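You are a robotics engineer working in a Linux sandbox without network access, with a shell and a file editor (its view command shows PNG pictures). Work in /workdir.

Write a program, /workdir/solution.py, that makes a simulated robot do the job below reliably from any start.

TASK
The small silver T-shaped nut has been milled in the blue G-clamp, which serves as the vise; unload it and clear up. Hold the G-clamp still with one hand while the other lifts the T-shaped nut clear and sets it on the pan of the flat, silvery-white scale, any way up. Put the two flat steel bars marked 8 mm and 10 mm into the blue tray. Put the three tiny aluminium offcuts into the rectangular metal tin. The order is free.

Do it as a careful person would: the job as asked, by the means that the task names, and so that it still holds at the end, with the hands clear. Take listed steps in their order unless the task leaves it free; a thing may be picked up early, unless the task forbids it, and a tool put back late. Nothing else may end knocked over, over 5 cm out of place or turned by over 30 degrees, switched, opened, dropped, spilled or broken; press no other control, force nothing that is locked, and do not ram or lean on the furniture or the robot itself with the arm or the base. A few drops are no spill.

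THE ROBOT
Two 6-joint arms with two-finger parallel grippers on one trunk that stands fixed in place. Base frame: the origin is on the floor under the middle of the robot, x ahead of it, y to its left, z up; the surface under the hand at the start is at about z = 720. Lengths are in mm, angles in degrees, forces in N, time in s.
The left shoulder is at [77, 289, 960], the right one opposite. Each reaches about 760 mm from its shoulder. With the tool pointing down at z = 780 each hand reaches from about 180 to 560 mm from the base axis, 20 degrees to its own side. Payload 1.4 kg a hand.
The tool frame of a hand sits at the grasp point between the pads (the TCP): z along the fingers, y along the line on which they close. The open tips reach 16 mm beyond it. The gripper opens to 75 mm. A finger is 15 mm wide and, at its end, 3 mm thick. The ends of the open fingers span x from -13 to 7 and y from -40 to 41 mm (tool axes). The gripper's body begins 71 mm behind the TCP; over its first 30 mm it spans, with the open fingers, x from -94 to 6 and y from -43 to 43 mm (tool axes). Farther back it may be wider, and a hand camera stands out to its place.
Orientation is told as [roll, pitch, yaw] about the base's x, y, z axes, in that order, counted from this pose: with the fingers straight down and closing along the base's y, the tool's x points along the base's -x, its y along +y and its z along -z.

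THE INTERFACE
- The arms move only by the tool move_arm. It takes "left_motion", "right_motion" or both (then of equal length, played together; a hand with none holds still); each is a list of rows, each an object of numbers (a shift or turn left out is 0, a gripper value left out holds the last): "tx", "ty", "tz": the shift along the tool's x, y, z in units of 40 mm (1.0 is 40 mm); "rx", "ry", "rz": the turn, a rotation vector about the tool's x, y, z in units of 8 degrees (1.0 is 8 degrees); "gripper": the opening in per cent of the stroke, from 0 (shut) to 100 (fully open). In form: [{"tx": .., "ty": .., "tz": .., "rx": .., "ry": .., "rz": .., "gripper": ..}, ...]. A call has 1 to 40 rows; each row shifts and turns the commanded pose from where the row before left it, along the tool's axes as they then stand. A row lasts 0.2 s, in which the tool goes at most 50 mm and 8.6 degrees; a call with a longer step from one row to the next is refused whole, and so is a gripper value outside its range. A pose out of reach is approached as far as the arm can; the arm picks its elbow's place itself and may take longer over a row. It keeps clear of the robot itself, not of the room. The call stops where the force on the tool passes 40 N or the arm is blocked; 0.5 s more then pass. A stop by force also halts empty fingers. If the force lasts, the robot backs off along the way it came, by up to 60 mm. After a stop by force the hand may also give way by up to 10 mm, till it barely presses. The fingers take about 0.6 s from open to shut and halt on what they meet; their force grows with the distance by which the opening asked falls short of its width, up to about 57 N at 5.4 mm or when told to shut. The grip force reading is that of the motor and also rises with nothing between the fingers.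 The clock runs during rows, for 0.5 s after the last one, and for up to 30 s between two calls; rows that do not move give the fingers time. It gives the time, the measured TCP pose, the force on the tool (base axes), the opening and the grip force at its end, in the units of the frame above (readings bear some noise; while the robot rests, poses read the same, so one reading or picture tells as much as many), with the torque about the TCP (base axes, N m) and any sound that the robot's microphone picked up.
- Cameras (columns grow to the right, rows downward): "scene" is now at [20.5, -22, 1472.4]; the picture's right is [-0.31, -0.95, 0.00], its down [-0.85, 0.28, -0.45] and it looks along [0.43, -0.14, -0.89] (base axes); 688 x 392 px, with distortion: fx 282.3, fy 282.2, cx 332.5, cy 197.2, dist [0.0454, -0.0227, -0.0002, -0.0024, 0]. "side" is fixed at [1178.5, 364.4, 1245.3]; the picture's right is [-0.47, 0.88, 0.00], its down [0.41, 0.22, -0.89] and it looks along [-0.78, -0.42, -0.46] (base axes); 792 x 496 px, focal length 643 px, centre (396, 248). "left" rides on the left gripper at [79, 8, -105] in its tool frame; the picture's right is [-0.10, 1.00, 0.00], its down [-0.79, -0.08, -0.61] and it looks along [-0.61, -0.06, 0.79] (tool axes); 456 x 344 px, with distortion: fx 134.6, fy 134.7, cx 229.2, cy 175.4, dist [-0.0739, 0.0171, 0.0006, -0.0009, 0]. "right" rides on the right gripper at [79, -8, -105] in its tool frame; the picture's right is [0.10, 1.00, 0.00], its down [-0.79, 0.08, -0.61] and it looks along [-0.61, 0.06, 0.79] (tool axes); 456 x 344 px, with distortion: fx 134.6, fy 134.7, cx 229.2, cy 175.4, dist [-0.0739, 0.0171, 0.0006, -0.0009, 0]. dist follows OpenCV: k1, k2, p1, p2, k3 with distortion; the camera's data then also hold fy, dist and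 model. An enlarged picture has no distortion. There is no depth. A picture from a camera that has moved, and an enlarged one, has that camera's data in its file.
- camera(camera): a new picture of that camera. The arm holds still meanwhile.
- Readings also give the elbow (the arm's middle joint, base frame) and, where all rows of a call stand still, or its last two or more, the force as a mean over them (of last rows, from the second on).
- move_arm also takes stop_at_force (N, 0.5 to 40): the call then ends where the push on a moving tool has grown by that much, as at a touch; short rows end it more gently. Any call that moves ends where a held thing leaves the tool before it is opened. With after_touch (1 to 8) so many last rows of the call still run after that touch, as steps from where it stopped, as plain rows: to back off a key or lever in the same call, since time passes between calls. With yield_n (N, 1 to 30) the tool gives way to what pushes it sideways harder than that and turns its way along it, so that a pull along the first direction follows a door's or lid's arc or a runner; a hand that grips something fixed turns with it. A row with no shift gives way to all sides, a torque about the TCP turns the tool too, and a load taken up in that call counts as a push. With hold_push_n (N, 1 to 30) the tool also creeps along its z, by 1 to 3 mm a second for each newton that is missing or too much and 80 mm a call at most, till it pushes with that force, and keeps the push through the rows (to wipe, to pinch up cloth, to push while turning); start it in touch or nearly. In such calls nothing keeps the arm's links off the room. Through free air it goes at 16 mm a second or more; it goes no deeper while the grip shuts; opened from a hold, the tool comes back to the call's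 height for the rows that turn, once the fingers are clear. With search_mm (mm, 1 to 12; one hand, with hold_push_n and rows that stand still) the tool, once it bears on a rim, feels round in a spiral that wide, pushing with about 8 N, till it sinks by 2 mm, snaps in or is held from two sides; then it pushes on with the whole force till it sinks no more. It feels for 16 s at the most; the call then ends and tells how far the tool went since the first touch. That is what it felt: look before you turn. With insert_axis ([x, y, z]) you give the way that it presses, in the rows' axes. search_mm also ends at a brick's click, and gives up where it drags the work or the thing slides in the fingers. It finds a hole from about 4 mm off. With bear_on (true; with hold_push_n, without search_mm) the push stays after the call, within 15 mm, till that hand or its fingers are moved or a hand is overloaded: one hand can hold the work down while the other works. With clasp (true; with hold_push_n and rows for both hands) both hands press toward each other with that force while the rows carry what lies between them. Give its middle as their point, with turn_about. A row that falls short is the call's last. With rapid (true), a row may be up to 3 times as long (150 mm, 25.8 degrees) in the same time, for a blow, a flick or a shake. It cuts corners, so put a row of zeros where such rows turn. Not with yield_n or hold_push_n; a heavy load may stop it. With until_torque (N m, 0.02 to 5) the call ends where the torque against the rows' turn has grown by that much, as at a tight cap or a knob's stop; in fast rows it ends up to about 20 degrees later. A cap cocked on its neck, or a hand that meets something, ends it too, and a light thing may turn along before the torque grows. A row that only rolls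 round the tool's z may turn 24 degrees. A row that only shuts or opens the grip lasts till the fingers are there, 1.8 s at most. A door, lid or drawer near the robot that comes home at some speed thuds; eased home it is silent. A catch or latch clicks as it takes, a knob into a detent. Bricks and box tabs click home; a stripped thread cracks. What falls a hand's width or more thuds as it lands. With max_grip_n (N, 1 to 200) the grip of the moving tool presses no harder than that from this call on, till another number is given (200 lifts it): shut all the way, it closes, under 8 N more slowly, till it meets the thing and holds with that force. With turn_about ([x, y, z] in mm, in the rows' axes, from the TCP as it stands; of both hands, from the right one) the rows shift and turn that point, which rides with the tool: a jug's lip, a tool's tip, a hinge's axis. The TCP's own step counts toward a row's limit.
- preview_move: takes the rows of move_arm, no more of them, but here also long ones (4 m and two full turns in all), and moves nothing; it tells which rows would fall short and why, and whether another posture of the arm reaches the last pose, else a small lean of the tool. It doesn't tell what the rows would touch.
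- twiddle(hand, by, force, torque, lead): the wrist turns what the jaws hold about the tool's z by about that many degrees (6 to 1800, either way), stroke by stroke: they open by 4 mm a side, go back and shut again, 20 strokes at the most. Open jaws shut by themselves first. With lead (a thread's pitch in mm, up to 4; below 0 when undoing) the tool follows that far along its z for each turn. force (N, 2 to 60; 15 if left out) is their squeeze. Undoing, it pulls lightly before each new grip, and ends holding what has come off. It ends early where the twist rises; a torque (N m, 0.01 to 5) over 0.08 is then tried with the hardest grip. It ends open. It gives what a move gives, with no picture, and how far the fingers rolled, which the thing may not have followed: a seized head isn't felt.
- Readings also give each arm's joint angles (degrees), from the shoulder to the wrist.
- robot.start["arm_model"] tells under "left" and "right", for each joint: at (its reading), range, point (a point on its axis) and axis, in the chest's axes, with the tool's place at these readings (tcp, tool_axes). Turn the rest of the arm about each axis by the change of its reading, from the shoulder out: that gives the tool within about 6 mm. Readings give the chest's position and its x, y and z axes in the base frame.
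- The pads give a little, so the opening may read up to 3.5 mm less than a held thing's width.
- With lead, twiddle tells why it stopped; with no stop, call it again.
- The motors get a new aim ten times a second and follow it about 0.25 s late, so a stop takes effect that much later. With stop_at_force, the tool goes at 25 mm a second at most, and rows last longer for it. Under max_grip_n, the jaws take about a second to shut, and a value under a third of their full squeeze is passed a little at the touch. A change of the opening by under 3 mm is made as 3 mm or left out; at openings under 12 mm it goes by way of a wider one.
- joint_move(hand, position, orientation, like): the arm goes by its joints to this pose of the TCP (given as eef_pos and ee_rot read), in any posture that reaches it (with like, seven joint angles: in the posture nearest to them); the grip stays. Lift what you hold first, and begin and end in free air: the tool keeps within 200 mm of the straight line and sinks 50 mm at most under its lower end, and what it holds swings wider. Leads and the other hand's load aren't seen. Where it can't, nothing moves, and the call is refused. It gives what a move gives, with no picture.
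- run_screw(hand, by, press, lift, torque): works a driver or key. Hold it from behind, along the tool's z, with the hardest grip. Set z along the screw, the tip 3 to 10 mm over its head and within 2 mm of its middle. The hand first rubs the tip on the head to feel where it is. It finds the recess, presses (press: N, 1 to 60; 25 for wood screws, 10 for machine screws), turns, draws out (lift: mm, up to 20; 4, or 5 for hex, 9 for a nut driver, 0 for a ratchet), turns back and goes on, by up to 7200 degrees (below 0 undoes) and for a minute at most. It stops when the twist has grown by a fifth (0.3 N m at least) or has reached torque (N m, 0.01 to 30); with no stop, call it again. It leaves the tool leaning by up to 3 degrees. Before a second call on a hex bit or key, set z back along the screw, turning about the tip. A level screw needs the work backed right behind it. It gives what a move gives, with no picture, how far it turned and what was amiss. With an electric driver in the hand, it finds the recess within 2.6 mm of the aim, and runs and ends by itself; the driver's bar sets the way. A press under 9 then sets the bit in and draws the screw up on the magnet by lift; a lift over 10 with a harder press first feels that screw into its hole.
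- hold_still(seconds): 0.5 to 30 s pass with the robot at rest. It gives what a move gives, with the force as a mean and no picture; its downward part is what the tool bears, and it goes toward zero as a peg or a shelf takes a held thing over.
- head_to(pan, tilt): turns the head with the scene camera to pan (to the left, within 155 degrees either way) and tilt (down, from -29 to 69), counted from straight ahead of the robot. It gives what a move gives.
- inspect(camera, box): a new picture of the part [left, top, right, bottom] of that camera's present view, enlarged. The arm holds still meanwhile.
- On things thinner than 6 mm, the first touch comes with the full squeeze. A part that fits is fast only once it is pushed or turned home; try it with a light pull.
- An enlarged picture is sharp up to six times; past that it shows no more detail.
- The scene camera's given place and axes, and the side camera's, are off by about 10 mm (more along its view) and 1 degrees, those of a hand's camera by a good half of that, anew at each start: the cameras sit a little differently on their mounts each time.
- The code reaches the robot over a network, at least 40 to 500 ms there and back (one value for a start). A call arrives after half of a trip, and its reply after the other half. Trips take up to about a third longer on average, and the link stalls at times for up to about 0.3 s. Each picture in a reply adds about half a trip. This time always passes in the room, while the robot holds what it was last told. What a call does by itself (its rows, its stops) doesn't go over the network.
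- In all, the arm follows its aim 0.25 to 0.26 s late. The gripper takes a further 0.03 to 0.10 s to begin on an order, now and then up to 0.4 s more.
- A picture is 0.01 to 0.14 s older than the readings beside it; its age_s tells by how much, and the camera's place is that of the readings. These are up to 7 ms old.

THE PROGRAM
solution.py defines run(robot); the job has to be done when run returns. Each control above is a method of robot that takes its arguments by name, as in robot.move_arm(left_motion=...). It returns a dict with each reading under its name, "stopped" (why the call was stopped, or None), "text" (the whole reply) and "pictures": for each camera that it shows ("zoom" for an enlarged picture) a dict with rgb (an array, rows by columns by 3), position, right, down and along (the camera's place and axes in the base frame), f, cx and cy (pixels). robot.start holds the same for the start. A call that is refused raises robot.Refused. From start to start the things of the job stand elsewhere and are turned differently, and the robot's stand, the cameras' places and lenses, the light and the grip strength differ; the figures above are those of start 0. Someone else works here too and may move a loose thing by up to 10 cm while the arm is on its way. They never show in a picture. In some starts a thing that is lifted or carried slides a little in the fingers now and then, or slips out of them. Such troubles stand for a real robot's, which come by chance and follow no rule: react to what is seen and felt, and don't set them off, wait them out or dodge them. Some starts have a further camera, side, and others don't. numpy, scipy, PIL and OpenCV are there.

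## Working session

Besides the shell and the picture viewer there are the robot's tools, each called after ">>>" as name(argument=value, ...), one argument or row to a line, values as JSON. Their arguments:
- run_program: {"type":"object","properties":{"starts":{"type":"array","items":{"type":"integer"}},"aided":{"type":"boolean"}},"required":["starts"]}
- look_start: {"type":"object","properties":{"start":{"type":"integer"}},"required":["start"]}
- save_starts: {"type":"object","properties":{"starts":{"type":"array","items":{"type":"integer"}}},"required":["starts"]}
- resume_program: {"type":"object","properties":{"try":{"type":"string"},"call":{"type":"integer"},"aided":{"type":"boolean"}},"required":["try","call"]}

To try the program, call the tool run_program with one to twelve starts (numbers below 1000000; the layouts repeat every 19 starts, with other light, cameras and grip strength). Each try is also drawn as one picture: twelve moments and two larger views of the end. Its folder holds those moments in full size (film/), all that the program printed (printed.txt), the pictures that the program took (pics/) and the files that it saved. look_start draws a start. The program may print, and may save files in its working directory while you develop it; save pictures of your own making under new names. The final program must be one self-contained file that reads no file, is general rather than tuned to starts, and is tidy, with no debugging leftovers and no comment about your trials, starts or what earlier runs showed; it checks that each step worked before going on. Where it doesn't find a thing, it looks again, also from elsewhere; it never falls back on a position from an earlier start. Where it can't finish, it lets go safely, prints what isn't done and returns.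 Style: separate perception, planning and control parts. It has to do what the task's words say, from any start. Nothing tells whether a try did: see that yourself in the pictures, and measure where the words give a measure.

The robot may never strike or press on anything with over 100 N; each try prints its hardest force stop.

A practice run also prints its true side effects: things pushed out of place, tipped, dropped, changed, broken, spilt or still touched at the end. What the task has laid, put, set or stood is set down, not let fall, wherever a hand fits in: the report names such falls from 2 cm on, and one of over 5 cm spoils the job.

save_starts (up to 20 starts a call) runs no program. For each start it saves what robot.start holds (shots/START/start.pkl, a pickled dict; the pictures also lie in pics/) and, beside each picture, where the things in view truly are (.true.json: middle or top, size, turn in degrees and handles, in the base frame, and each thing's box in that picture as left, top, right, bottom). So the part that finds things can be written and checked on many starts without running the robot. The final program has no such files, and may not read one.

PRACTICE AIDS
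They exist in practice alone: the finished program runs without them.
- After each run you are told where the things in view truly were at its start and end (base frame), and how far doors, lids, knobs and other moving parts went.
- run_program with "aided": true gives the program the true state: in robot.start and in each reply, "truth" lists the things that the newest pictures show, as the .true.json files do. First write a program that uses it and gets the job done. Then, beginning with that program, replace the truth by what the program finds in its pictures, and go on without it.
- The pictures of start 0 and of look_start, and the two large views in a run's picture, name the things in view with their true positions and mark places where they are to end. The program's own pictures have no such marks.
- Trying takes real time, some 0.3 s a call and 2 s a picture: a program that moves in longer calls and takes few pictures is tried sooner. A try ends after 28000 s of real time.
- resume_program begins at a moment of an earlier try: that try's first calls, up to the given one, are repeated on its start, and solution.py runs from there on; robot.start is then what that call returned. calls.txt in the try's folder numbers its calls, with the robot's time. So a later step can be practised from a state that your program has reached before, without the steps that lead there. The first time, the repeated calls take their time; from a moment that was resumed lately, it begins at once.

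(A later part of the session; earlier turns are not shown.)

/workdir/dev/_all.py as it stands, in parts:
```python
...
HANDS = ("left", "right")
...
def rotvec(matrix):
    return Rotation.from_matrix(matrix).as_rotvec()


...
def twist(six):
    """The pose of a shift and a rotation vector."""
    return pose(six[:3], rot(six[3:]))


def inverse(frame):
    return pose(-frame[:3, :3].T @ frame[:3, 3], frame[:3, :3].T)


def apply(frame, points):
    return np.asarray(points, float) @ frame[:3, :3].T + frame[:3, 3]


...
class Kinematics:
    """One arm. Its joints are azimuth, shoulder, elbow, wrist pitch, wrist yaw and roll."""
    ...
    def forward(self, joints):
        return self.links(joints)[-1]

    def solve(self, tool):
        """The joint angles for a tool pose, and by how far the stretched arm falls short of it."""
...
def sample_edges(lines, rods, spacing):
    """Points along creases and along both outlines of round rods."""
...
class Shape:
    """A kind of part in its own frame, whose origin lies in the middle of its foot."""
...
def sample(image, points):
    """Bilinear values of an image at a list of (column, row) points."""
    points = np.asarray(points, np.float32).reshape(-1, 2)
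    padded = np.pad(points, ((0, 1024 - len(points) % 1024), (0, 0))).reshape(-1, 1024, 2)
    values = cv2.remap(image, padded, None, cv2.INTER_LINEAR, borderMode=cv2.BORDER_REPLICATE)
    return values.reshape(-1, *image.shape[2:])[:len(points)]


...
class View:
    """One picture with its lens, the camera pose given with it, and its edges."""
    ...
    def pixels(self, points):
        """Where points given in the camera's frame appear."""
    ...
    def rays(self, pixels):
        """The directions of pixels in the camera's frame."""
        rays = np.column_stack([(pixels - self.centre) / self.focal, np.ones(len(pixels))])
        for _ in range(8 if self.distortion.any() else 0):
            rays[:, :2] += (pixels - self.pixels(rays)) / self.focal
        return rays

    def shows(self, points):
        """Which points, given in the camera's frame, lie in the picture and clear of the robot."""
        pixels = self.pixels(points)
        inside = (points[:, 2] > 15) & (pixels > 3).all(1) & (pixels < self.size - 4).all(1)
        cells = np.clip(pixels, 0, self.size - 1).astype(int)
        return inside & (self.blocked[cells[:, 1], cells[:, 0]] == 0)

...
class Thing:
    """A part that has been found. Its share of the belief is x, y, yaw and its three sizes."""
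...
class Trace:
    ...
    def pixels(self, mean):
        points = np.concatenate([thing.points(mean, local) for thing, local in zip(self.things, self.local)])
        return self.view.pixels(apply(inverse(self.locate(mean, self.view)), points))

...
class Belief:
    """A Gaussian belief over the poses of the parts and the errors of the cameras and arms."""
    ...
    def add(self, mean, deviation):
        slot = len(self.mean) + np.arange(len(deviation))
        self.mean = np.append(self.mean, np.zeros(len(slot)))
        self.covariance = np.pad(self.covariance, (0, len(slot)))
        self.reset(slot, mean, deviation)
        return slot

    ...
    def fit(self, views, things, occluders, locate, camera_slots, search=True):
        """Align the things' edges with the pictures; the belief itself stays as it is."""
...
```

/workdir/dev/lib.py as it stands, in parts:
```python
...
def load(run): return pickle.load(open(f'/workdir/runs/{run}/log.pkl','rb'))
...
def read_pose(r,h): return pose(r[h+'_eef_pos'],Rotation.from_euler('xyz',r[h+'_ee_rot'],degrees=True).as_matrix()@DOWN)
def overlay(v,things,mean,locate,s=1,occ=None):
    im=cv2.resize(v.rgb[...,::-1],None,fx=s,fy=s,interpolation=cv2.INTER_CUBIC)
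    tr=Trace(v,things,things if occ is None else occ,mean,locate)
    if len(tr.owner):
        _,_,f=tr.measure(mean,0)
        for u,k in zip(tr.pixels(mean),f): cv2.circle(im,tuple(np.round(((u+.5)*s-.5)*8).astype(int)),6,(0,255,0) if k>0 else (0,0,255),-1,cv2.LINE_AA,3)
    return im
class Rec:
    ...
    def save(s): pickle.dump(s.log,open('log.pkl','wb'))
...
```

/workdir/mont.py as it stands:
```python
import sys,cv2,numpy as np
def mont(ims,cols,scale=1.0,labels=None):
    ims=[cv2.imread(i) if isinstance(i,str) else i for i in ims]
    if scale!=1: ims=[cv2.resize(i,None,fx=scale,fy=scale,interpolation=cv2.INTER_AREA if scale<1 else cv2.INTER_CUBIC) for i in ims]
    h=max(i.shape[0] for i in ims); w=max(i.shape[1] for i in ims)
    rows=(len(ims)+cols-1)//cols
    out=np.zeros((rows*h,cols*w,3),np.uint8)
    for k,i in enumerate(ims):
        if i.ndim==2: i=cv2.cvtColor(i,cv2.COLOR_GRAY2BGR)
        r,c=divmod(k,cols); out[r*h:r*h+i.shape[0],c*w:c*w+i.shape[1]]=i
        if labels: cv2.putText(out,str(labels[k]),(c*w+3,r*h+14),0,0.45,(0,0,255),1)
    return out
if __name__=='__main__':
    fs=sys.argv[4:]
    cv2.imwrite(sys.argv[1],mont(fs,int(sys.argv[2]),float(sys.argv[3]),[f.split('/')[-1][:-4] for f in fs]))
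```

View /workdir/v/a.png

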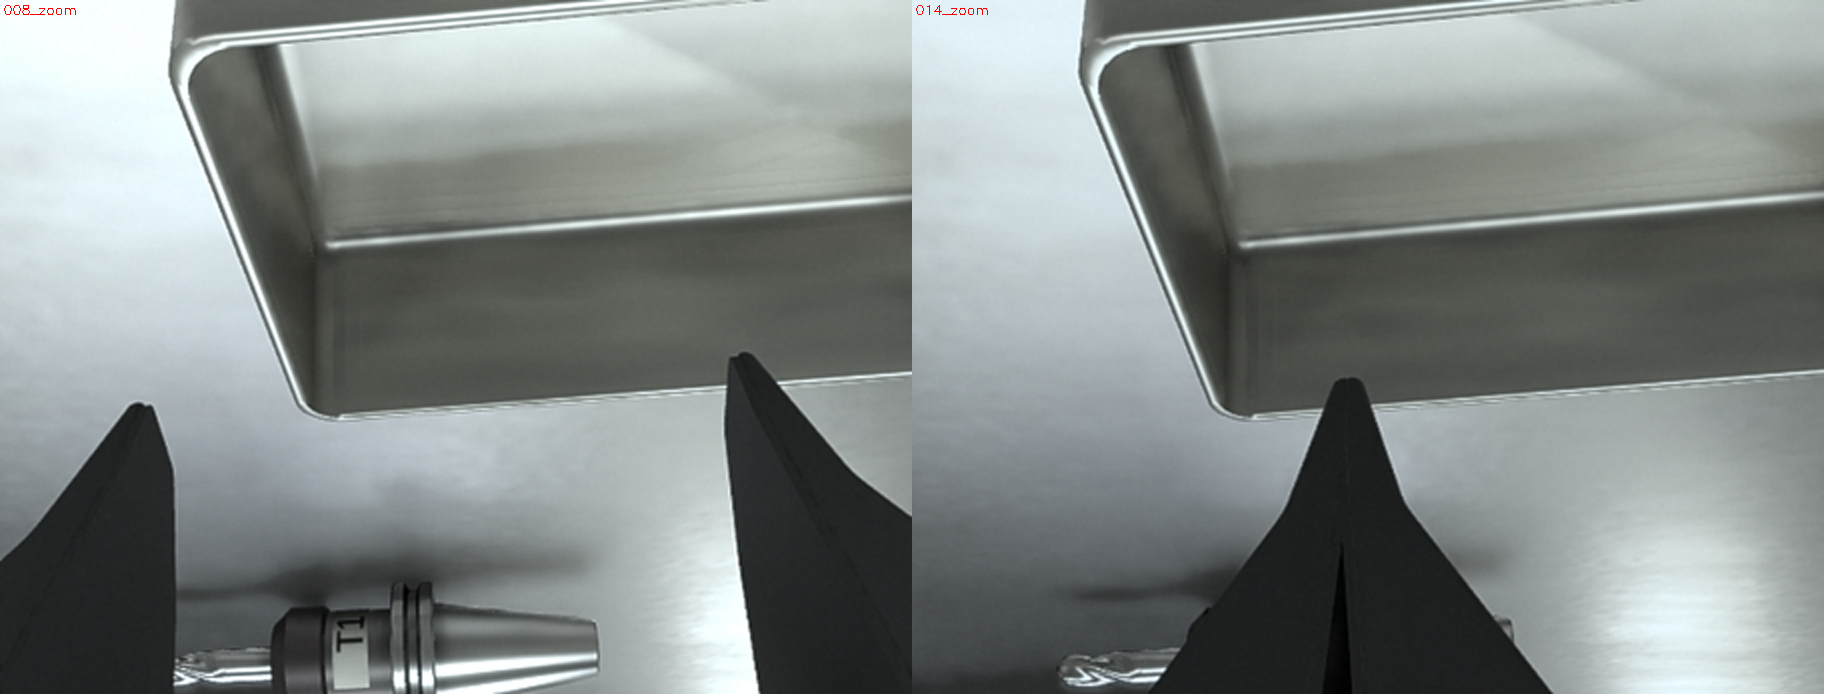

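```bash
cd /workdir; cat > solution.py <<'E'
import sys; sys.path.insert(0,'/workdir/dev')
from lib import *
def rows(path):
    out=[]
    for a,b in zip(path,path[1:]):
        D=inverse(a)@b
        out.append(dict(zip(('tx','ty','tz','rx','ry','rz'),map(float,np.r_[D[:3,3]/40,degrees(rotvec(D[:3,:3]))/8]))))
    return out
def box(v,P,zoom):
    u=v.pixels(apply(inverse(v.given),np.array([P])))[0];half=v.size/zoom/2;u=np.clip(u,half,v.size-half)
    return [int(round(x)) for x in np.r_[u-half,u+half]]
def run(robot):
    r=Rec(robot)
    try:
        m={}
        for h,s in zip(HANDS,(1,-1)):
            v=View(r.start['pictures'][h],h)
            r.inspect(camera=h,box=box(v,apply(read_pose(r.start,h),[0,0,10]),3.2))
            K=Kinematics(r.start,h);T=read_pose(r.start,h);q0=K.solve(T)[0];q1=radians([90*s,5,95,80,0,0])
            m[h+'_motion']=rows([T]+[K.forward(q0+(q1-q0)*t) for t in np.linspace(0,1,25)[1:]])
        x=r.move_arm(**m);print(x['stopped'])
        r.head_to(pan=0,tilt=58)
        v=View(r.camera(camera='scene')['pictures']['scene'],'scene')
        for x,ys in((370,(-540,-180,180,540)),(660,(-600,-200,200,600))):
            for y in ys: r.inspect(camera='scene',box=box(v,[x,y,730],4.6))
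    finally: r.save()
E
```

```text
(no output)
```

>>> run_program(
  starts=[19,20,21,22,23,24,25,26,27,28,29,31],
)

```text
start 19: the program ran to its end; ended at 8 s after 13 calls; force stops 0; side effects: none; picture: runs/008_start19/film.png
truly, at the start (base frame, mm): g clamp middle [550.0, -82.0, 733.0], turned 0.0 degrees; t-slot nut middle [602.0, -95.0, 729.0], turned -90.0 degrees; parts scale pan top [510.0, -414.0, 738.0], turned 0.0 degrees; steel parallel middle [402.0, 53.0, 725.0], turned -115.0 degrees; hardware tray middle [460.0, -247.0, 735.0], turned 0.0 degrees; steel parallel middle [597.0, -236.0, 724.0], turned -91.0 degrees; aluminium offcut middle [643.0, 269.0, 726.0], turned -75.0 degrees; offcut tin middle [539.0, 296.0, 745.0], turned 100.0 degrees; aluminium offcut middle [547.0, 82.0, 726.0], turned -79.0 degrees; aluminium offcut middle [591.0, 15.0, 726.0], turned 165.0 degrees; parts scale middle [510.0, -432.0, 729.0], turned 0.0 degrees
truly, at the end (base frame, mm): g clamp middle [550.0, -82.0, 733.0], turned 0.0 degrees; t-slot nut middle [602.0, -95.0, 729.0], turned -90.0 degrees; parts scale pan top [510.0, -414.0, 738.0], turned 0.0 degrees; steel parallel middle [402.0, 53.0, 725.0], turned -115.0 degrees; hardware tray middle [460.0, -247.0, 735.0], turned 0.0 degrees; steel parallel middle [597.0, -236.0, 724.0], turned -91.0 degrees; aluminium offcut middle [643.0, 269.0, 726.0], turned -75.0 degrees; offcut tin middle [539.0, 296.0, 745.0], turned 100.0 degrees; aluminium offcut middle [547.0, 82.0, 726.0], turned -79.0 degrees; aluminium offcut middle [591.0, 15.0, 726.0], turned 165.0 degrees
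None

start 20: the program ran to its end; ended at 14 s after 13 calls; force stops 0; side effects: none; picture: runs/008_start20/film.png
truly, at the start (base frame, mm): g clamp middle [550.0, -65.0, 733.0], turned 0.0 degrees; t-slot nut middle [602.0, -78.0, 729.0], turned -90.0 degrees; parts scale pan top [510.0, -397.0, 738.0], turned 0.0 degrees; steel parallel middle [410.0, 45.0, 725.0], turned 1.0 degrees; hardware tray middle [460.0, -230.0, 735.0], turned 0.0 degrees; steel parallel middle [595.0, -156.0, 724.0], turned -168.0 degrees; aluminium offcut middle [718.0, 234.0, 726.0], turned -62.0 degrees; offcut tin middle [502.0, 278.0, 745.0], turned 140.0 degrees; aluminium offcut middle [521.0, 151.0, 726.0], turned -156.0 degrees; aluminium offcut middle [559.0, 14.0, 726.0], turned -161.0 degrees; parts scale middle [510.0, -415.0, 729.0], turned 0.0 degrees
truly, at the end (base frame, mm): g clamp middle [550.0, -65.0, 733.0], turned 0.0 degrees; t-slot nut middle [602.0, -78.0, 729.0], turned -90.0 degrees; parts scale pan top [510.0, -397.0, 738.0], turned 0.0 degrees; steel parallel middle [410.0, 45.0, 725.0], turned 1.0 degrees; hardware tray middle [460.0, -230.0, 735.0], turned 0.0 degrees; steel parallel middle [595.0, -156.0, 724.0], turned -168.0 degrees; aluminium offcut middle [718.0, 234.0, 726.0], turned -62.0 degrees; offcut tin middle [502.0, 278.0, 745.0], turned 140.0 degrees; aluminium offcut middle [521.0, 151.0, 726.0], turned -156.0 degrees; aluminium offcut middle [559.0, 14.0, 726.0], turned -161.0 degrees
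None

start 21: the program ran to its end; ended at 14 s after 13 calls; force stops 0; side effects: none; picture: runs/008_start21/film.png
truly, at the start (base frame, mm): g clamp middle [500.0, -148.0, 733.0], turned 0.0 degrees; t-slot nut middle [552.0, -161.0, 729.0], turned -90.0 degrees; parts scale pan top [460.0, -480.0, 738.0], turned 0.0 degrees; steel parallel middle [430.0, -47.0, 725.0], turned -30.0 degrees; hardware tray middle [410.0, -313.0, 735.0], turned 0.0 degrees; steel parallel middle [558.0, -319.0, 724.0], turned 130.0 degrees; aluminium offcut middle [693.0, 31.0, 726.0], turned 94.0 degrees; offcut tin middle [437.0, 270.0, 745.0], turned -36.0 degrees; aluminium offcut middle [540.0, 62.0, 726.0], turned -20.0 degrees; aluminium offcut middle [346.0, 9.0, 726.0], turned -171.0 degrees; parts scale middle [460.0, -498.0, 729.0], turned 0.0 degrees; spanner middle [660.0, -248.0, 725.0], turned -78.0 degrees
truly, at the end (base frame, mm): g clamp middle [500.0, -148.0, 733.0], turned 0.0 degrees; t-slot nut middle [552.0, -161.0, 729.0], turned -90.0 degrees; parts scale pan top [460.0, -480.0, 738.0], turned 0.0 degrees; steel parallel middle [430.0, -47.0, 725.0], turned -30.0 degrees; hardware tray middle [410.0, -313.0, 735.0], turned 0.0 degrees; steel parallel middle [558.0, -319.0, 724.0], turned 130.0 degrees; aluminium offcut middle [693.0, 31.0, 726.0], turned 94.0 degrees; offcut tin middle [437.0, 270.0, 745.0], turned -36.0 degrees; aluminium offcut middle [540.0, 62.0, 726.0], turned -20.0 degrees; aluminium offcut middle [346.0, 9.0, 726.0], turned -171.0 degrees
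None

start 22: the program ran to its end; ended at 15 s after 13 calls; force stops 0; side effects: none; picture: runs/008_start22/film.png
truly, at the start (base frame, mm): g clamp middle [550.0, -108.0, 733.0], turned 0.0 degrees; t-slot nut middle [602.0, -121.0, 729.0], turned -90.0 degrees; parts scale pan top [510.0, -440.0, 738.0], turned 0.0 degrees; steel parallel middle [506.0, -11.0, 725.0], turned 92.0 degrees; hardware tray middle [454.0, -266.0, 735.0], turned -174.0 degrees; steel parallel middle [592.0, -303.0, 724.0], turned 0.0 degrees; aluminium offcut middle [703.0, 170.0, 726.0], turned 34.0 degrees; offcut tin middle [426.0, 172.0, 745.0], turned 142.0 degrees; aluminium offcut middle [603.0, 56.0, 726.0], turned -61.0 degrees; aluminium offcut middle [606.0, 99.0, 726.0], turned -174.0 degrees; parts scale middle [510.0, -458.0, 729.0], turned 0.0 degrees; spanner middle [710.0, -208.0, 725.0], turned -78.0 degrees
truly, at the end (base frame, mm): g clamp middle [550.0, -108.0, 733.0], turned 0.0 degrees; t-slot nut middle [602.0, -121.0, 729.0], turned -90.0 degrees; parts scale pan top [510.0, -440.0, 738.0], turned 0.0 degrees; steel parallel middle [506.0, -11.0, 725.0], turned 92.0 degrees; hardware tray middle [454.0, -266.0, 735.0], turned -174.0 degrees; steel parallel middle [592.0, -303.0, 724.0], turned 0.0 degrees; aluminium offcut middle [703.0, 170.0, 726.0], turned 34.0 degrees; offcut tin middle [426.0, 172.0, 745.0], turned 142.0 degrees; aluminium offcut middle [603.0, 56.0, 726.0], turned -61.0 degrees; aluminium offcut middle [606.0, 99.0, 726.0], turned -174.0 degrees
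None

start 23: the program ran to its end; ended at 13 s after 13 calls; force stops 0; side effects: none; picture: runs/008_start23/film.png
truly, at the start (base frame, mm): g clamp middle [550.0, -145.0, 733.0], turned 0.0 degrees; t-slot nut middle [602.0, -158.0, 729.0], turned -90.0 degrees; parts scale pan top [510.0, -477.0, 738.0], turned 0.0 degrees; steel parallel middle [414.0, -16.0, 725.0], turned 33.0 degrees; hardware tray middle [460.0, -310.0, 735.0], turned 0.0 degrees; steel parallel middle [610.0, -266.0, 724.0], turned 68.0 degrees; aluminium offcut middle [660.0, 161.0, 726.0], turned 14.0 degrees; offcut tin middle [546.0, 306.0, 745.0], turned 126.0 degrees; aluminium offcut middle [545.0, -46.0, 726.0], turned 178.0 degrees; aluminium offcut middle [590.0, 87.0, 726.0], turned -127.0 degrees; parts scale middle [510.0, -495.0, 729.0], turned 0.0 degrees
truly, at the end (base frame, mm): g clamp middle [550.0, -145.0, 733.0], turned 0.0 degrees; t-slot nut middle [602.0, -158.0, 729.0], turned -90.0 degrees; parts scale pan top [510.0, -477.0, 738.0], turned 0.0 degrees; steel parallel middle [414.0, -16.0, 725.0], turned 33.0 degrees; hardware tray middle [460.0, -310.0, 735.0], turned 0.0 degrees; steel parallel middle [610.0, -266.0, 724.0], turned 68.0 degrees; aluminium offcut middle [660.0, 161.0, 726.0], turned 14.0 degrees; offcut tin middle [546.0, 306.0, 745.0], turned 126.0 degrees; aluminium offcut middle [545.0, -46.0, 726.0], turned 178.0 degrees; aluminium offcut middle [590.0, 87.0, 726.0], turned -127.0 degrees
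None

start 24: the program ran to its end; ended at 13 s after 13 calls; force stops 0; side effects: none; picture: runs/008_start24/film.png
truly, at the start (base frame, mm): g clamp middle [500.0, -123.0, 733.0], turned 0.0 degrees; t-slot nut middle [552.0, -136.0, 729.0], turned -90.0 degrees; parts scale pan top [460.0, -455.0, 738.0], turned 0.0 degrees; steel parallel middle [342.0, -20.0, 725.0], turned -1.0 degrees; hardware tray middle [410.0, -288.0, 735.0], turned 0.0 degrees; steel parallel middle [543.0, -260.0, 724.0], turned 151.0 degrees; aluminium offcut middle [663.0, 133.0, 726.0], turned 162.0 degrees; offcut tin middle [375.0, 227.0, 745.0], turned -15.0 degrees; aluminium offcut middle [513.0, 99.0, 726.0], turned 12.0 degrees; aluminium offcut middle [372.0, 77.0, 726.0], turned -77.0 degrees; parts scale middle [460.0, -473.0, 729.0], turned 0.0 degrees; spanner middle [660.0, -223.0, 725.0], turned -78.0 degrees; parts scale tare button middle [515.0, -559.0, 739.0], slid to -0.0 (shut 0.0, open 2.0)
truly, at the end (base frame, mm): g clamp middle [500.0, -123.0, 733.0], turned 0.0 degrees; t-slot nut middle [552.0, -136.0, 729.0], turned -90.0 degrees; parts scale pan top [460.0, -455.0, 738.0], turned 0.0 degrees; steel parallel middle [342.0, -20.0, 725.0], turned -1.0 degrees; hardware tray middle [410.0, -288.0, 735.0], turned 0.0 degrees; steel parallel middle [543.0, -260.0, 724.0], turned 151.0 degrees; aluminium offcut middle [663.0, 133.0, 726.0], turned 162.0 degrees; offcut tin middle [375.0, 227.0, 745.0], turned -15.0 degrees; aluminium offcut middle [513.0, 99.0, 726.0], turned 12.0 degrees; aluminium offcut middle [372.0, 77.0, 726.0], turned -77.0 degrees
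truly, parts that move: parts scale tare button slides from 0 (shut) to 2 (open) mm: -0 at the start, -0 to -0 on the way, -0 at the end
None

start 25: the program ran to its end; ended at 8 s after 13 calls; force stops 0; side effects: none; picture: runs/008_start25/film.png
truly, at the start (base frame, mm): g clamp middle [550.0, -240.0, 733.0], turned 0.0 degrees; t-slot nut middle [602.0, -253.0, 729.0], turned -90.0 degrees; parts scale pan top [510.0, -572.0, 738.0], turned 0.0 degrees; steel parallel middle [377.0, -211.0, 725.0], turned -58.0 degrees; hardware tray middle [430.0, -392.0, 735.0], turned 13.0 degrees; steel parallel middle [609.0, -418.0, 724.0], turned 13.0 degrees; aluminium offcut middle [725.0, 91.0, 726.0], turned -153.0 degrees; offcut tin middle [415.0, 126.0, 745.0], turned -141.0 degrees; aluminium offcut middle [558.0, 20.0, 726.0], turned -69.0 degrees; aluminium offcut middle [453.0, -25.0, 726.0], turned -172.0 degrees
truly, at the end (base frame, mm): g clamp middle [550.0, -240.0, 733.0], turned 0.0 degrees; t-slot nut middle [602.0, -253.0, 729.0], turned -90.0 degrees; parts scale pan top [510.0, -572.0, 738.0], turned 0.0 degrees; steel parallel middle [377.0, -211.0, 725.0], turned -58.0 degrees; hardware tray middle [430.0, -392.0, 735.0], turned 13.0 degrees; steel parallel middle [609.0, -418.0, 724.0], turned 13.0 degrees; aluminium offcut middle [725.0, 91.0, 726.0], turned -153.0 degrees; offcut tin middle [415.0, 126.0, 745.0], turned -141.0 degrees; aluminium offcut middle [558.0, 20.0, 726.0], turned -69.0 degrees; aluminium offcut middle [453.0, -25.0, 726.0], turned -172.0 degrees
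None

start 26: the program ran to its end; ended at 10 s after 13 calls; force stops 0; side effects: none; picture: runs/008_start26/film.png
truly, at the start (base frame, mm): g clamp middle [500.0, -101.0, 733.0], turned 0.0 degrees; t-slot nut middle [552.0, -114.0, 729.0], turned -90.0 degrees; parts scale pan top [460.0, -433.0, 738.0], turned 0.0 degrees; steel parallel middle [363.0, 14.0, 725.0], turned -124.0 degrees; hardware tray middle [385.0, -235.0, 735.0], turned -12.0 degrees; steel parallel middle [544.0, -285.0, 724.0], turned -65.0 degrees; aluminium offcut middle [658.0, 323.0, 726.0], turned -179.0 degrees; offcut tin middle [524.0, 288.0, 745.0], turned 130.0 degrees; aluminium offcut middle [568.0, -1.0, 726.0], turned 83.0 degrees; aluminium offcut middle [489.0, 120.0, 726.0], turned 168.0 degrees; parts scale middle [460.0, -451.0, 729.0], turned 0.0 degrees; spanner middle [660.0, -201.0, 725.0], turned -78.0 degrees; parts scale tare button middle [515.0, -537.0, 739.0], slid to -0.0 (shut 0.0, open 2.0)
truly, at the end (base frame, mm): g clamp middle [500.0, -101.0, 733.0], turned 0.0 degrees; t-slot nut middle [552.0, -114.0, 729.0], turned -90.0 degrees; parts scale pan top [460.0, -433.0, 738.0], turned 0.0 degrees; steel parallel middle [363.0, 14.0, 725.0], turned -124.0 degrees; hardware tray middle [385.0, -235.0, 735.0], turned -12.0 degrees; steel parallel middle [544.0, -285.0, 724.0], turned -65.0 degrees; aluminium offcut middle [658.0, 323.0, 726.0], turned -179.0 degrees; offcut tin middle [524.0, 288.0, 745.0], turned 130.0 degrees; aluminium offcut middle [568.0, -1.0, 726.0], turned 83.0 degrees; aluminium offcut middle [489.0, 120.0, 726.0], turned 168.0 degrees
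truly, parts that move: parts scale tare button slides from 0 (shut) to 2 (open) mm: -0 at the start, -0 to -0 on the way, -0 at the end
None

start 27: the program ran to its end; ended at 12 s after 13 calls; force stops 0; side effects: none; picture: runs/008_start27/film.png
truly, at the start (base frame, mm): g clamp middle [500.0, -86.0, 733.0], turned 0.0 degrees; t-slot nut middle [552.0, -99.0, 729.0], turned -90.0 degrees; parts scale pan top [460.0, -418.0, 738.0], turned 0.0 degrees; steel parallel middle [358.0, 25.0, 725.0], turned 23.0 degrees; hardware tray middle [408.0, -222.0, 735.0], turned 8.0 degrees; steel parallel middle [546.0, -281.0, 724.0], turned -177.0 degrees; aluminium offcut middle [645.0, 293.0, 726.0], turned -108.0 degrees; offcut tin middle [450.0, 191.0, 745.0], turned -17.0 degrees; aluminium offcut middle [380.0, 91.0, 726.0], turned 39.0 degrees; aluminium offcut middle [505.0, 37.0, 726.0], turned -141.0 degrees; parts scale middle [460.0, -436.0, 729.0], turned 0.0 degrees; spanner middle [660.0, -186.0, 725.0], turned -78.0 degrees
truly, at the end (base frame, mm): g clamp middle [500.0, -86.0, 733.0], turned 0.0 degrees; t-slot nut middle [552.0, -99.0, 729.0], turned -90.0 degrees; parts scale pan top [460.0, -418.0, 738.0], turned 0.0 degrees; steel parallel middle [358.0, 25.0, 725.0], turned 23.0 degrees; hardware tray middle [408.0, -222.0, 735.0], turned 8.0 degrees; steel parallel middle [546.0, -281.0, 724.0], turned -177.0 degrees; aluminium offcut middle [645.0, 293.0, 726.0], turned -108.0 degrees; offcut tin middle [450.0, 191.0, 745.0], turned -17.0 degrees; aluminium offcut middle [380.0, 91.0, 726.0], turned 39.0 degrees; aluminium offcut middle [505.0, 37.0, 726.0], turned -141.0 degrees
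None

start 28: the program ran to its end; ended at 8 s after 13 calls; force stops 0; side effects: none; picture: runs/008_start28/film.png
truly, at the start (base frame, mm): g clamp middle [550.0, 30.0, 733.0], turned 0.0 degrees; t-slot nut middle [602.0, 17.0, 729.0], turned -90.0 degrees; parts scale pan top [510.0, -302.0, 738.0], turned 0.0 degrees; steel parallel middle [432.0, 117.0, 725.0], turned -179.0 degrees; hardware tray middle [455.0, -111.0, 735.0], turned -168.0 degrees; steel parallel middle [612.0, -150.0, 724.0], turned -89.0 degrees; aluminium offcut middle [614.0, 298.0, 726.0], turned -151.0 degrees; offcut tin middle [502.0, 363.0, 745.0], turned 89.0 degrees; aluminium offcut middle [492.0, 242.0, 726.0], turned -164.0 degrees; aluminium offcut middle [396.0, 169.0, 726.0], turned -55.0 degrees; parts scale middle [510.0, -320.0, 729.0], turned 0.0 degrees
truly, at the end (base frame, mm): g clamp middle [550.0, 30.0, 733.0], turned 0.0 degrees; t-slot nut middle [602.0, 17.0, 729.0], turned -90.0 degrees; parts scale pan top [510.0, -302.0, 738.0], turned 0.0 degrees; steel parallel middle [432.0, 117.0, 725.0], turned -179.0 degrees; hardware tray middle [455.0, -111.0, 735.0], turned -168.0 degrees; steel parallel middle [612.0, -150.0, 724.0], turned -89.0 degrees; aluminium offcut middle [614.0, 298.0, 726.0], turned -151.0 degrees; offcut tin middle [502.0, 363.0, 745.0], turned 89.0 degrees; aluminium offcut middle [492.0, 242.0, 726.0], turned -164.0 degrees; aluminium offcut middle [396.0, 169.0, 726.0], turned -55.0 degrees
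None

start 29: the program ran to its end; ended at 10 s after 13 calls; force stops 0; side effects: none; picture: runs/008_start29/film.png
truly, at the start (base frame, mm): g clamp middle [450.0, -184.0, 733.0], turned 0.0 degrees; t-slot nut middle [502.0, -197.0, 729.0], turned -90.0 degrees; parts scale pan top [410.0, -516.0, 738.0], turned 0.0 degrees; steel parallel middle [295.0, -52.0, 725.0], turned -104.0 degrees; hardware tray middle [340.0, -332.0, 735.0], turned 15.0 degrees; steel parallel middle [475.0, -336.0, 724.0], turned -65.0 degrees; aluminium offcut middle [521.0, 50.0, 726.0], turned 33.0 degrees; offcut tin middle [339.0, 226.0, 745.0], turned 110.0 degrees; aluminium offcut middle [411.0, 39.0, 726.0], turned 113.0 degrees; aluminium offcut middle [457.0, 24.0, 726.0], turned -125.0 degrees; parts scale middle [410.0, -534.0, 729.0], turned 0.0 degrees; spanner middle [610.0, -284.0, 725.0], turned -78.0 degrees
truly, at the end (base frame, mm): g clamp middle [450.0, -184.0, 733.0], turned 0.0 degrees; t-slot nut middle [502.0, -197.0, 729.0], turned -90.0 degrees; parts scale pan top [410.0, -516.0, 738.0], turned 0.0 degrees; steel parallel middle [295.0, -52.0, 725.0], turned -104.0 degrees; hardware tray middle [340.0, -332.0, 735.0], turned 15.0 degrees; steel parallel middle [475.0, -336.0, 724.0], turned -65.0 degrees; aluminium offcut middle [521.0, 50.0, 726.0], turned 33.0 degrees; offcut tin middle [339.0, 226.0, 745.0], turned 110.0 degrees; aluminium offcut middle [411.0, 39.0, 726.0], turned 113.0 degrees; aluminium offcut middle [457.0, 24.0, 726.0], turned -125.0 degrees; parts scale middle [410.0, -534.0, 729.0], turned 0.0 degrees
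None

start 31: the program ran to its end; ended at 15 s after 13 calls; force stops 0; side effects: none; picture: runs/008_start31/film.png
truly, at the start (base frame, mm): g clamp middle [527.0, 251.0, 733.0], turned 45.0 degrees; t-slot nut middle [573.0, 279.0, 729.0], turned -45.0 degrees; parts scale pan top [733.0, -12.0, 738.0], turned 45.0 degrees; steel parallel middle [401.0, 124.0, 725.0], turned -67.0 degrees; hardware tray middle [580.0, 71.0, 735.0], turned 45.0 degrees; steel parallel middle [689.0, 146.0, 724.0], turned -132.0 degrees; aluminium offcut middle [556.0, 574.0, 726.0], turned -54.0 degrees; offcut tin middle [245.0, 517.0, 745.0], turned 35.0 degrees; aluminium offcut middle [293.0, 343.0, 726.0], turned -80.0 degrees; aluminium offcut middle [275.0, 298.0, 726.0], turned -65.0 degrees; ball-nose milling tool middle [475.0, 693.0, 750.0], turned 53.0 degrees
truly, at the end (base frame, mm): g clamp middle [527.0, 251.0, 733.0], turned 45.0 degrees; t-slot nut middle [573.0, 279.0, 729.0], turned -45.0 degrees; parts scale pan top [733.0, -12.0, 738.0], turned 45.0 degrees; steel parallel middle [401.0, 124.0, 725.0], turned -67.0 degrees; hardware tray middle [580.0, 71.0, 735.0], turned 45.0 degrees; steel parallel middle [689.0, 146.0, 724.0], turned -132.0 degrees; aluminium offcut middle [556.0, 574.0, 726.0], turned -54.0 degrees; offcut tin middle [245.0, 517.0, 745.0], turned 35.0 degrees; aluminium offcut middle [293.0, 343.0, 726.0], turned -80.0 degrees; aluminium offcut middle [275.0, 298.0, 726.0], turned -65.0 degrees; aluminium test block middle [148.0, 884.0, 740.0], turned -40.0 degrees
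None
```

```bash
cd /workdir; cat > dev/t14.py <<'E'
from lib import *
def rect(run,res=1.6):
    L=load(run);vs=[View(r['pictures'].get('zoom',r['pictures'].get('scene')),'scene') for n,k,r in L[1:] if k.get('camera')=='scene']
    xs=np.arange(900,100,-res);ys=np.arange(850,-850,-res);P=np.stack(np.broadcast_arrays(xs[:,None],ys[None],726.),-1).reshape(-1,3)
    out=np.zeros((len(P),3),np.uint8)
    for v in vs:
        c=apply(inverse(v.given),P);s=v.shows(c);im=v.rgb[...,::-1]//(2 if v is vs[0] else 1)
        out[s]=sample(np.ascontiguousarray(im),v.pixels(c[s]))
    return out.reshape(len(xs),len(ys),3)
cv2.imwrite('v/a.png',mont([rect('008_start'+s) for s in sys.argv[1:]],2,labels=sys.argv[1:]))
E
python3 dev/t14.py 19 20 22 25 28 31
```

```text
(no output)
```

View /workdir/v/a.png

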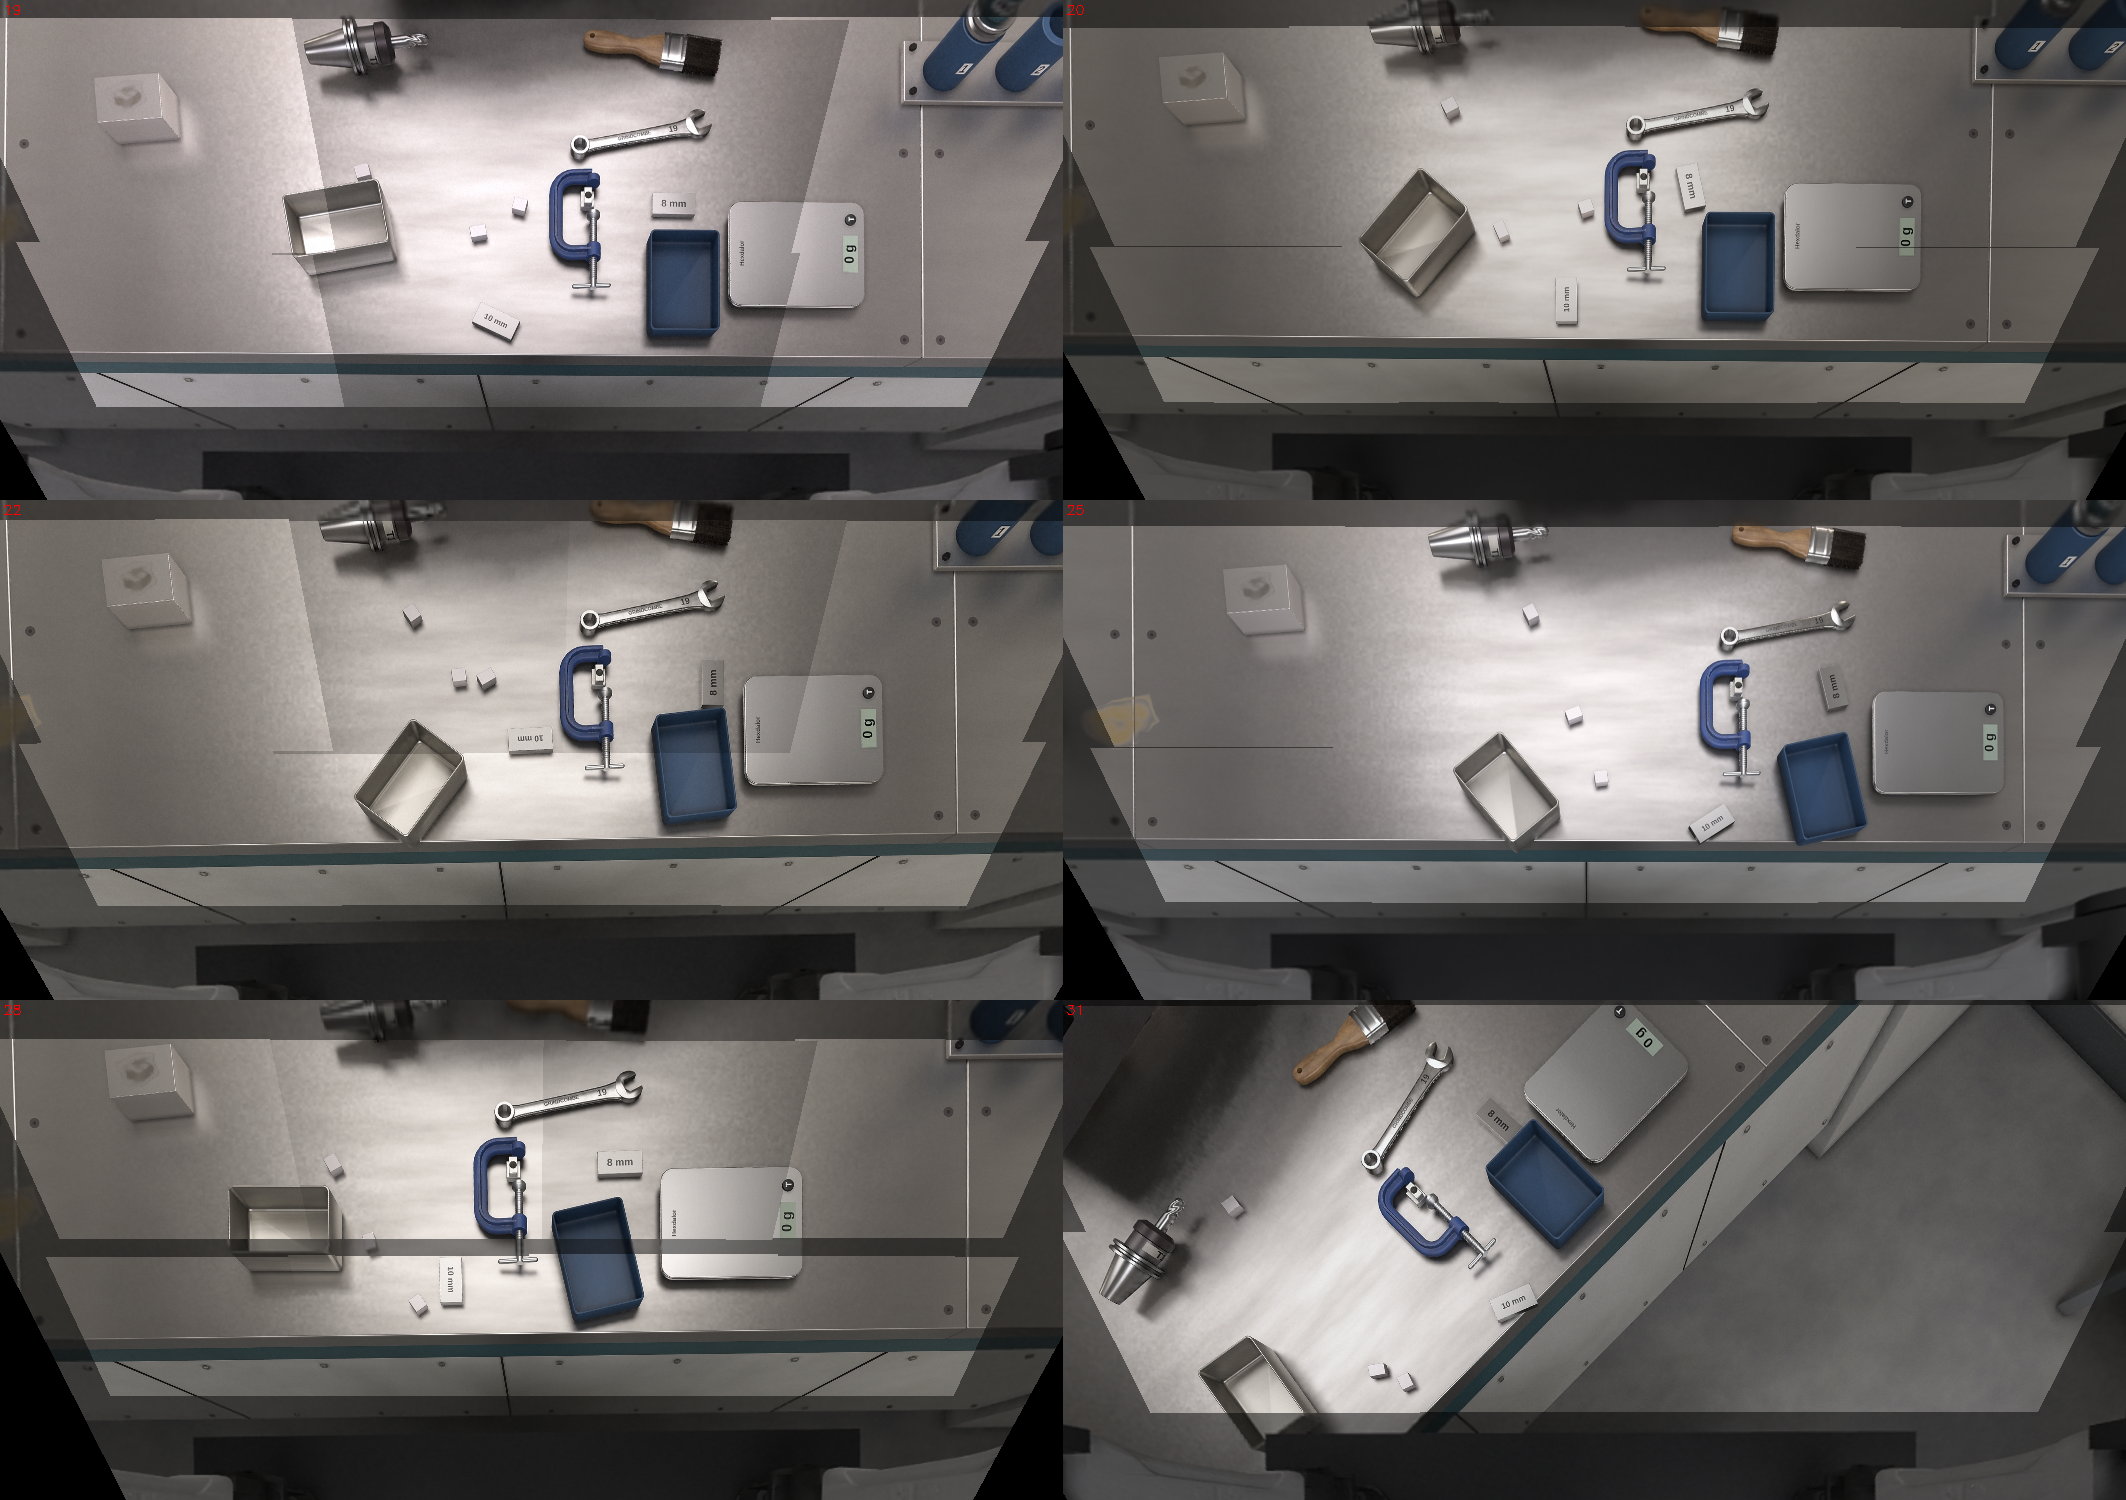

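```bash
cd /workdir; cat > dev/t15.py <<'E'
from lib import *
def shape(outer,inner,o=75):
    lines=[]
    for s in(-1,1):
        a=np.array([(7,s*(o/2+t),z) for z,t in outer]);b=np.array([(x,s*o/2,z) for x,z in inner])
        for c in(a,b): lines+=[(p,q,X,X) for p,q in zip(c,c[1:])]
    sh=Shape('f',(1,1,1),(0,0,0),lines,lines,blur=.25);sh.spacing=1.5;sh.edges=sample_edges(lines,(),1.5);return sh
V=[]
for d in sorted(glob.glob('runs/008_*')):
    L=load(d[5:]);st=L[0][2]
    for i,h in enumerate(HANDS):
        V.append((h,View(L[1+i][2]['pictures']['zoom'],h),inverse(read_pose(st,h))@View(st['pictures'][h],h).given))
def go(outer,inner):
    sh=shape(outer,inner);ims=[];E=[];O=[];I=[]
    for h,v,mount in V:
        B=Belief();lens=B.add(0,[2.4,2.4,9.5,.007,.007,.007]);t=Thing(sh,B.add([0,0,0,1,1,1],np.zeros(6)),0)
        loc=lambda m,v:mount@twist(m[lens])
        f=B.fit([v],[t],[],loc,lens);E.append(np.r_[f.mean[lens][:3],f.support[t],f.extent[t]]);ims.append(overlay(v,[t],f.mean,loc,occ=[]))
        C=loc(f.mean,v);d=v.rays(v.points)@C[:3,:3].T
        p=C[:3,3]+d*((7-C[0,3])/d[:,:1]);O.append(np.c_[p[:,2],np.abs(p[:,1])-37.5,np.sign(p[:,1])])
        p=C[:3,3]+d*((np.sign(d[:,1:2])*37.5-C[1,3])/d[:,1:2]);I.append(np.c_[p[:,2],p[:,0],np.sign(p[:,1])])
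    E=np.array(E);print(E.mean(0),E.std(0),E.min(0))
    pl=np.full((2,700,1000,3),255,np.uint8)
    for k,(A,y0) in enumerate(((np.vstack(O),20),(np.vstack(I),12))):
        sc=(30,12)[k]
        for z in range(-30,25,5): cv2.line(pl[k],(int((z+30)*18),0),(int((z+30)*18),700),(200,200,200));cv2.putText(pl[k],str(z),(int((z+30)*18),12),0,.4,(0,0,0))
        for y in range(-45,25,(2,5)[k]): cv2.line(pl[k],(0,int((y0-y)*sc)),(1000,int((y0-y)*sc)),(200,200,200));cv2.putText(pl[k],str(y),(0,int((y0-y)*sc)),0,.4,(0,0,0))
        u=((A[:,0]+30)*18).astype(int);w=((y0-A[:,1])*sc).astype(int);s=(u>=0)&(u<1000)&(w>=0)&(w<700);pl[k][w[s],u[s]]=np.where(A[s,2:]>0,[255,0,0],[0,0,255])
    cv2.imwrite('v/a.png',np.vstack([mont(list(pl),2),cv2.resize(mont(ims[:8],4),(2000,754))]))
go(*eval(sys.argv[1]))
E
python3 dev/t15.py "[(16,0),(16,3),(-10,7),(-22,11.7)],[(7,16),(-5,16),(-28,-10)]"
```

```text
[  0.11  -1.06   1.6    0.95 119.85] [3.11 2.73 5.19 0.02 0.21] [ -6.74  -5.71  -8.97   0.92 119.14]
```

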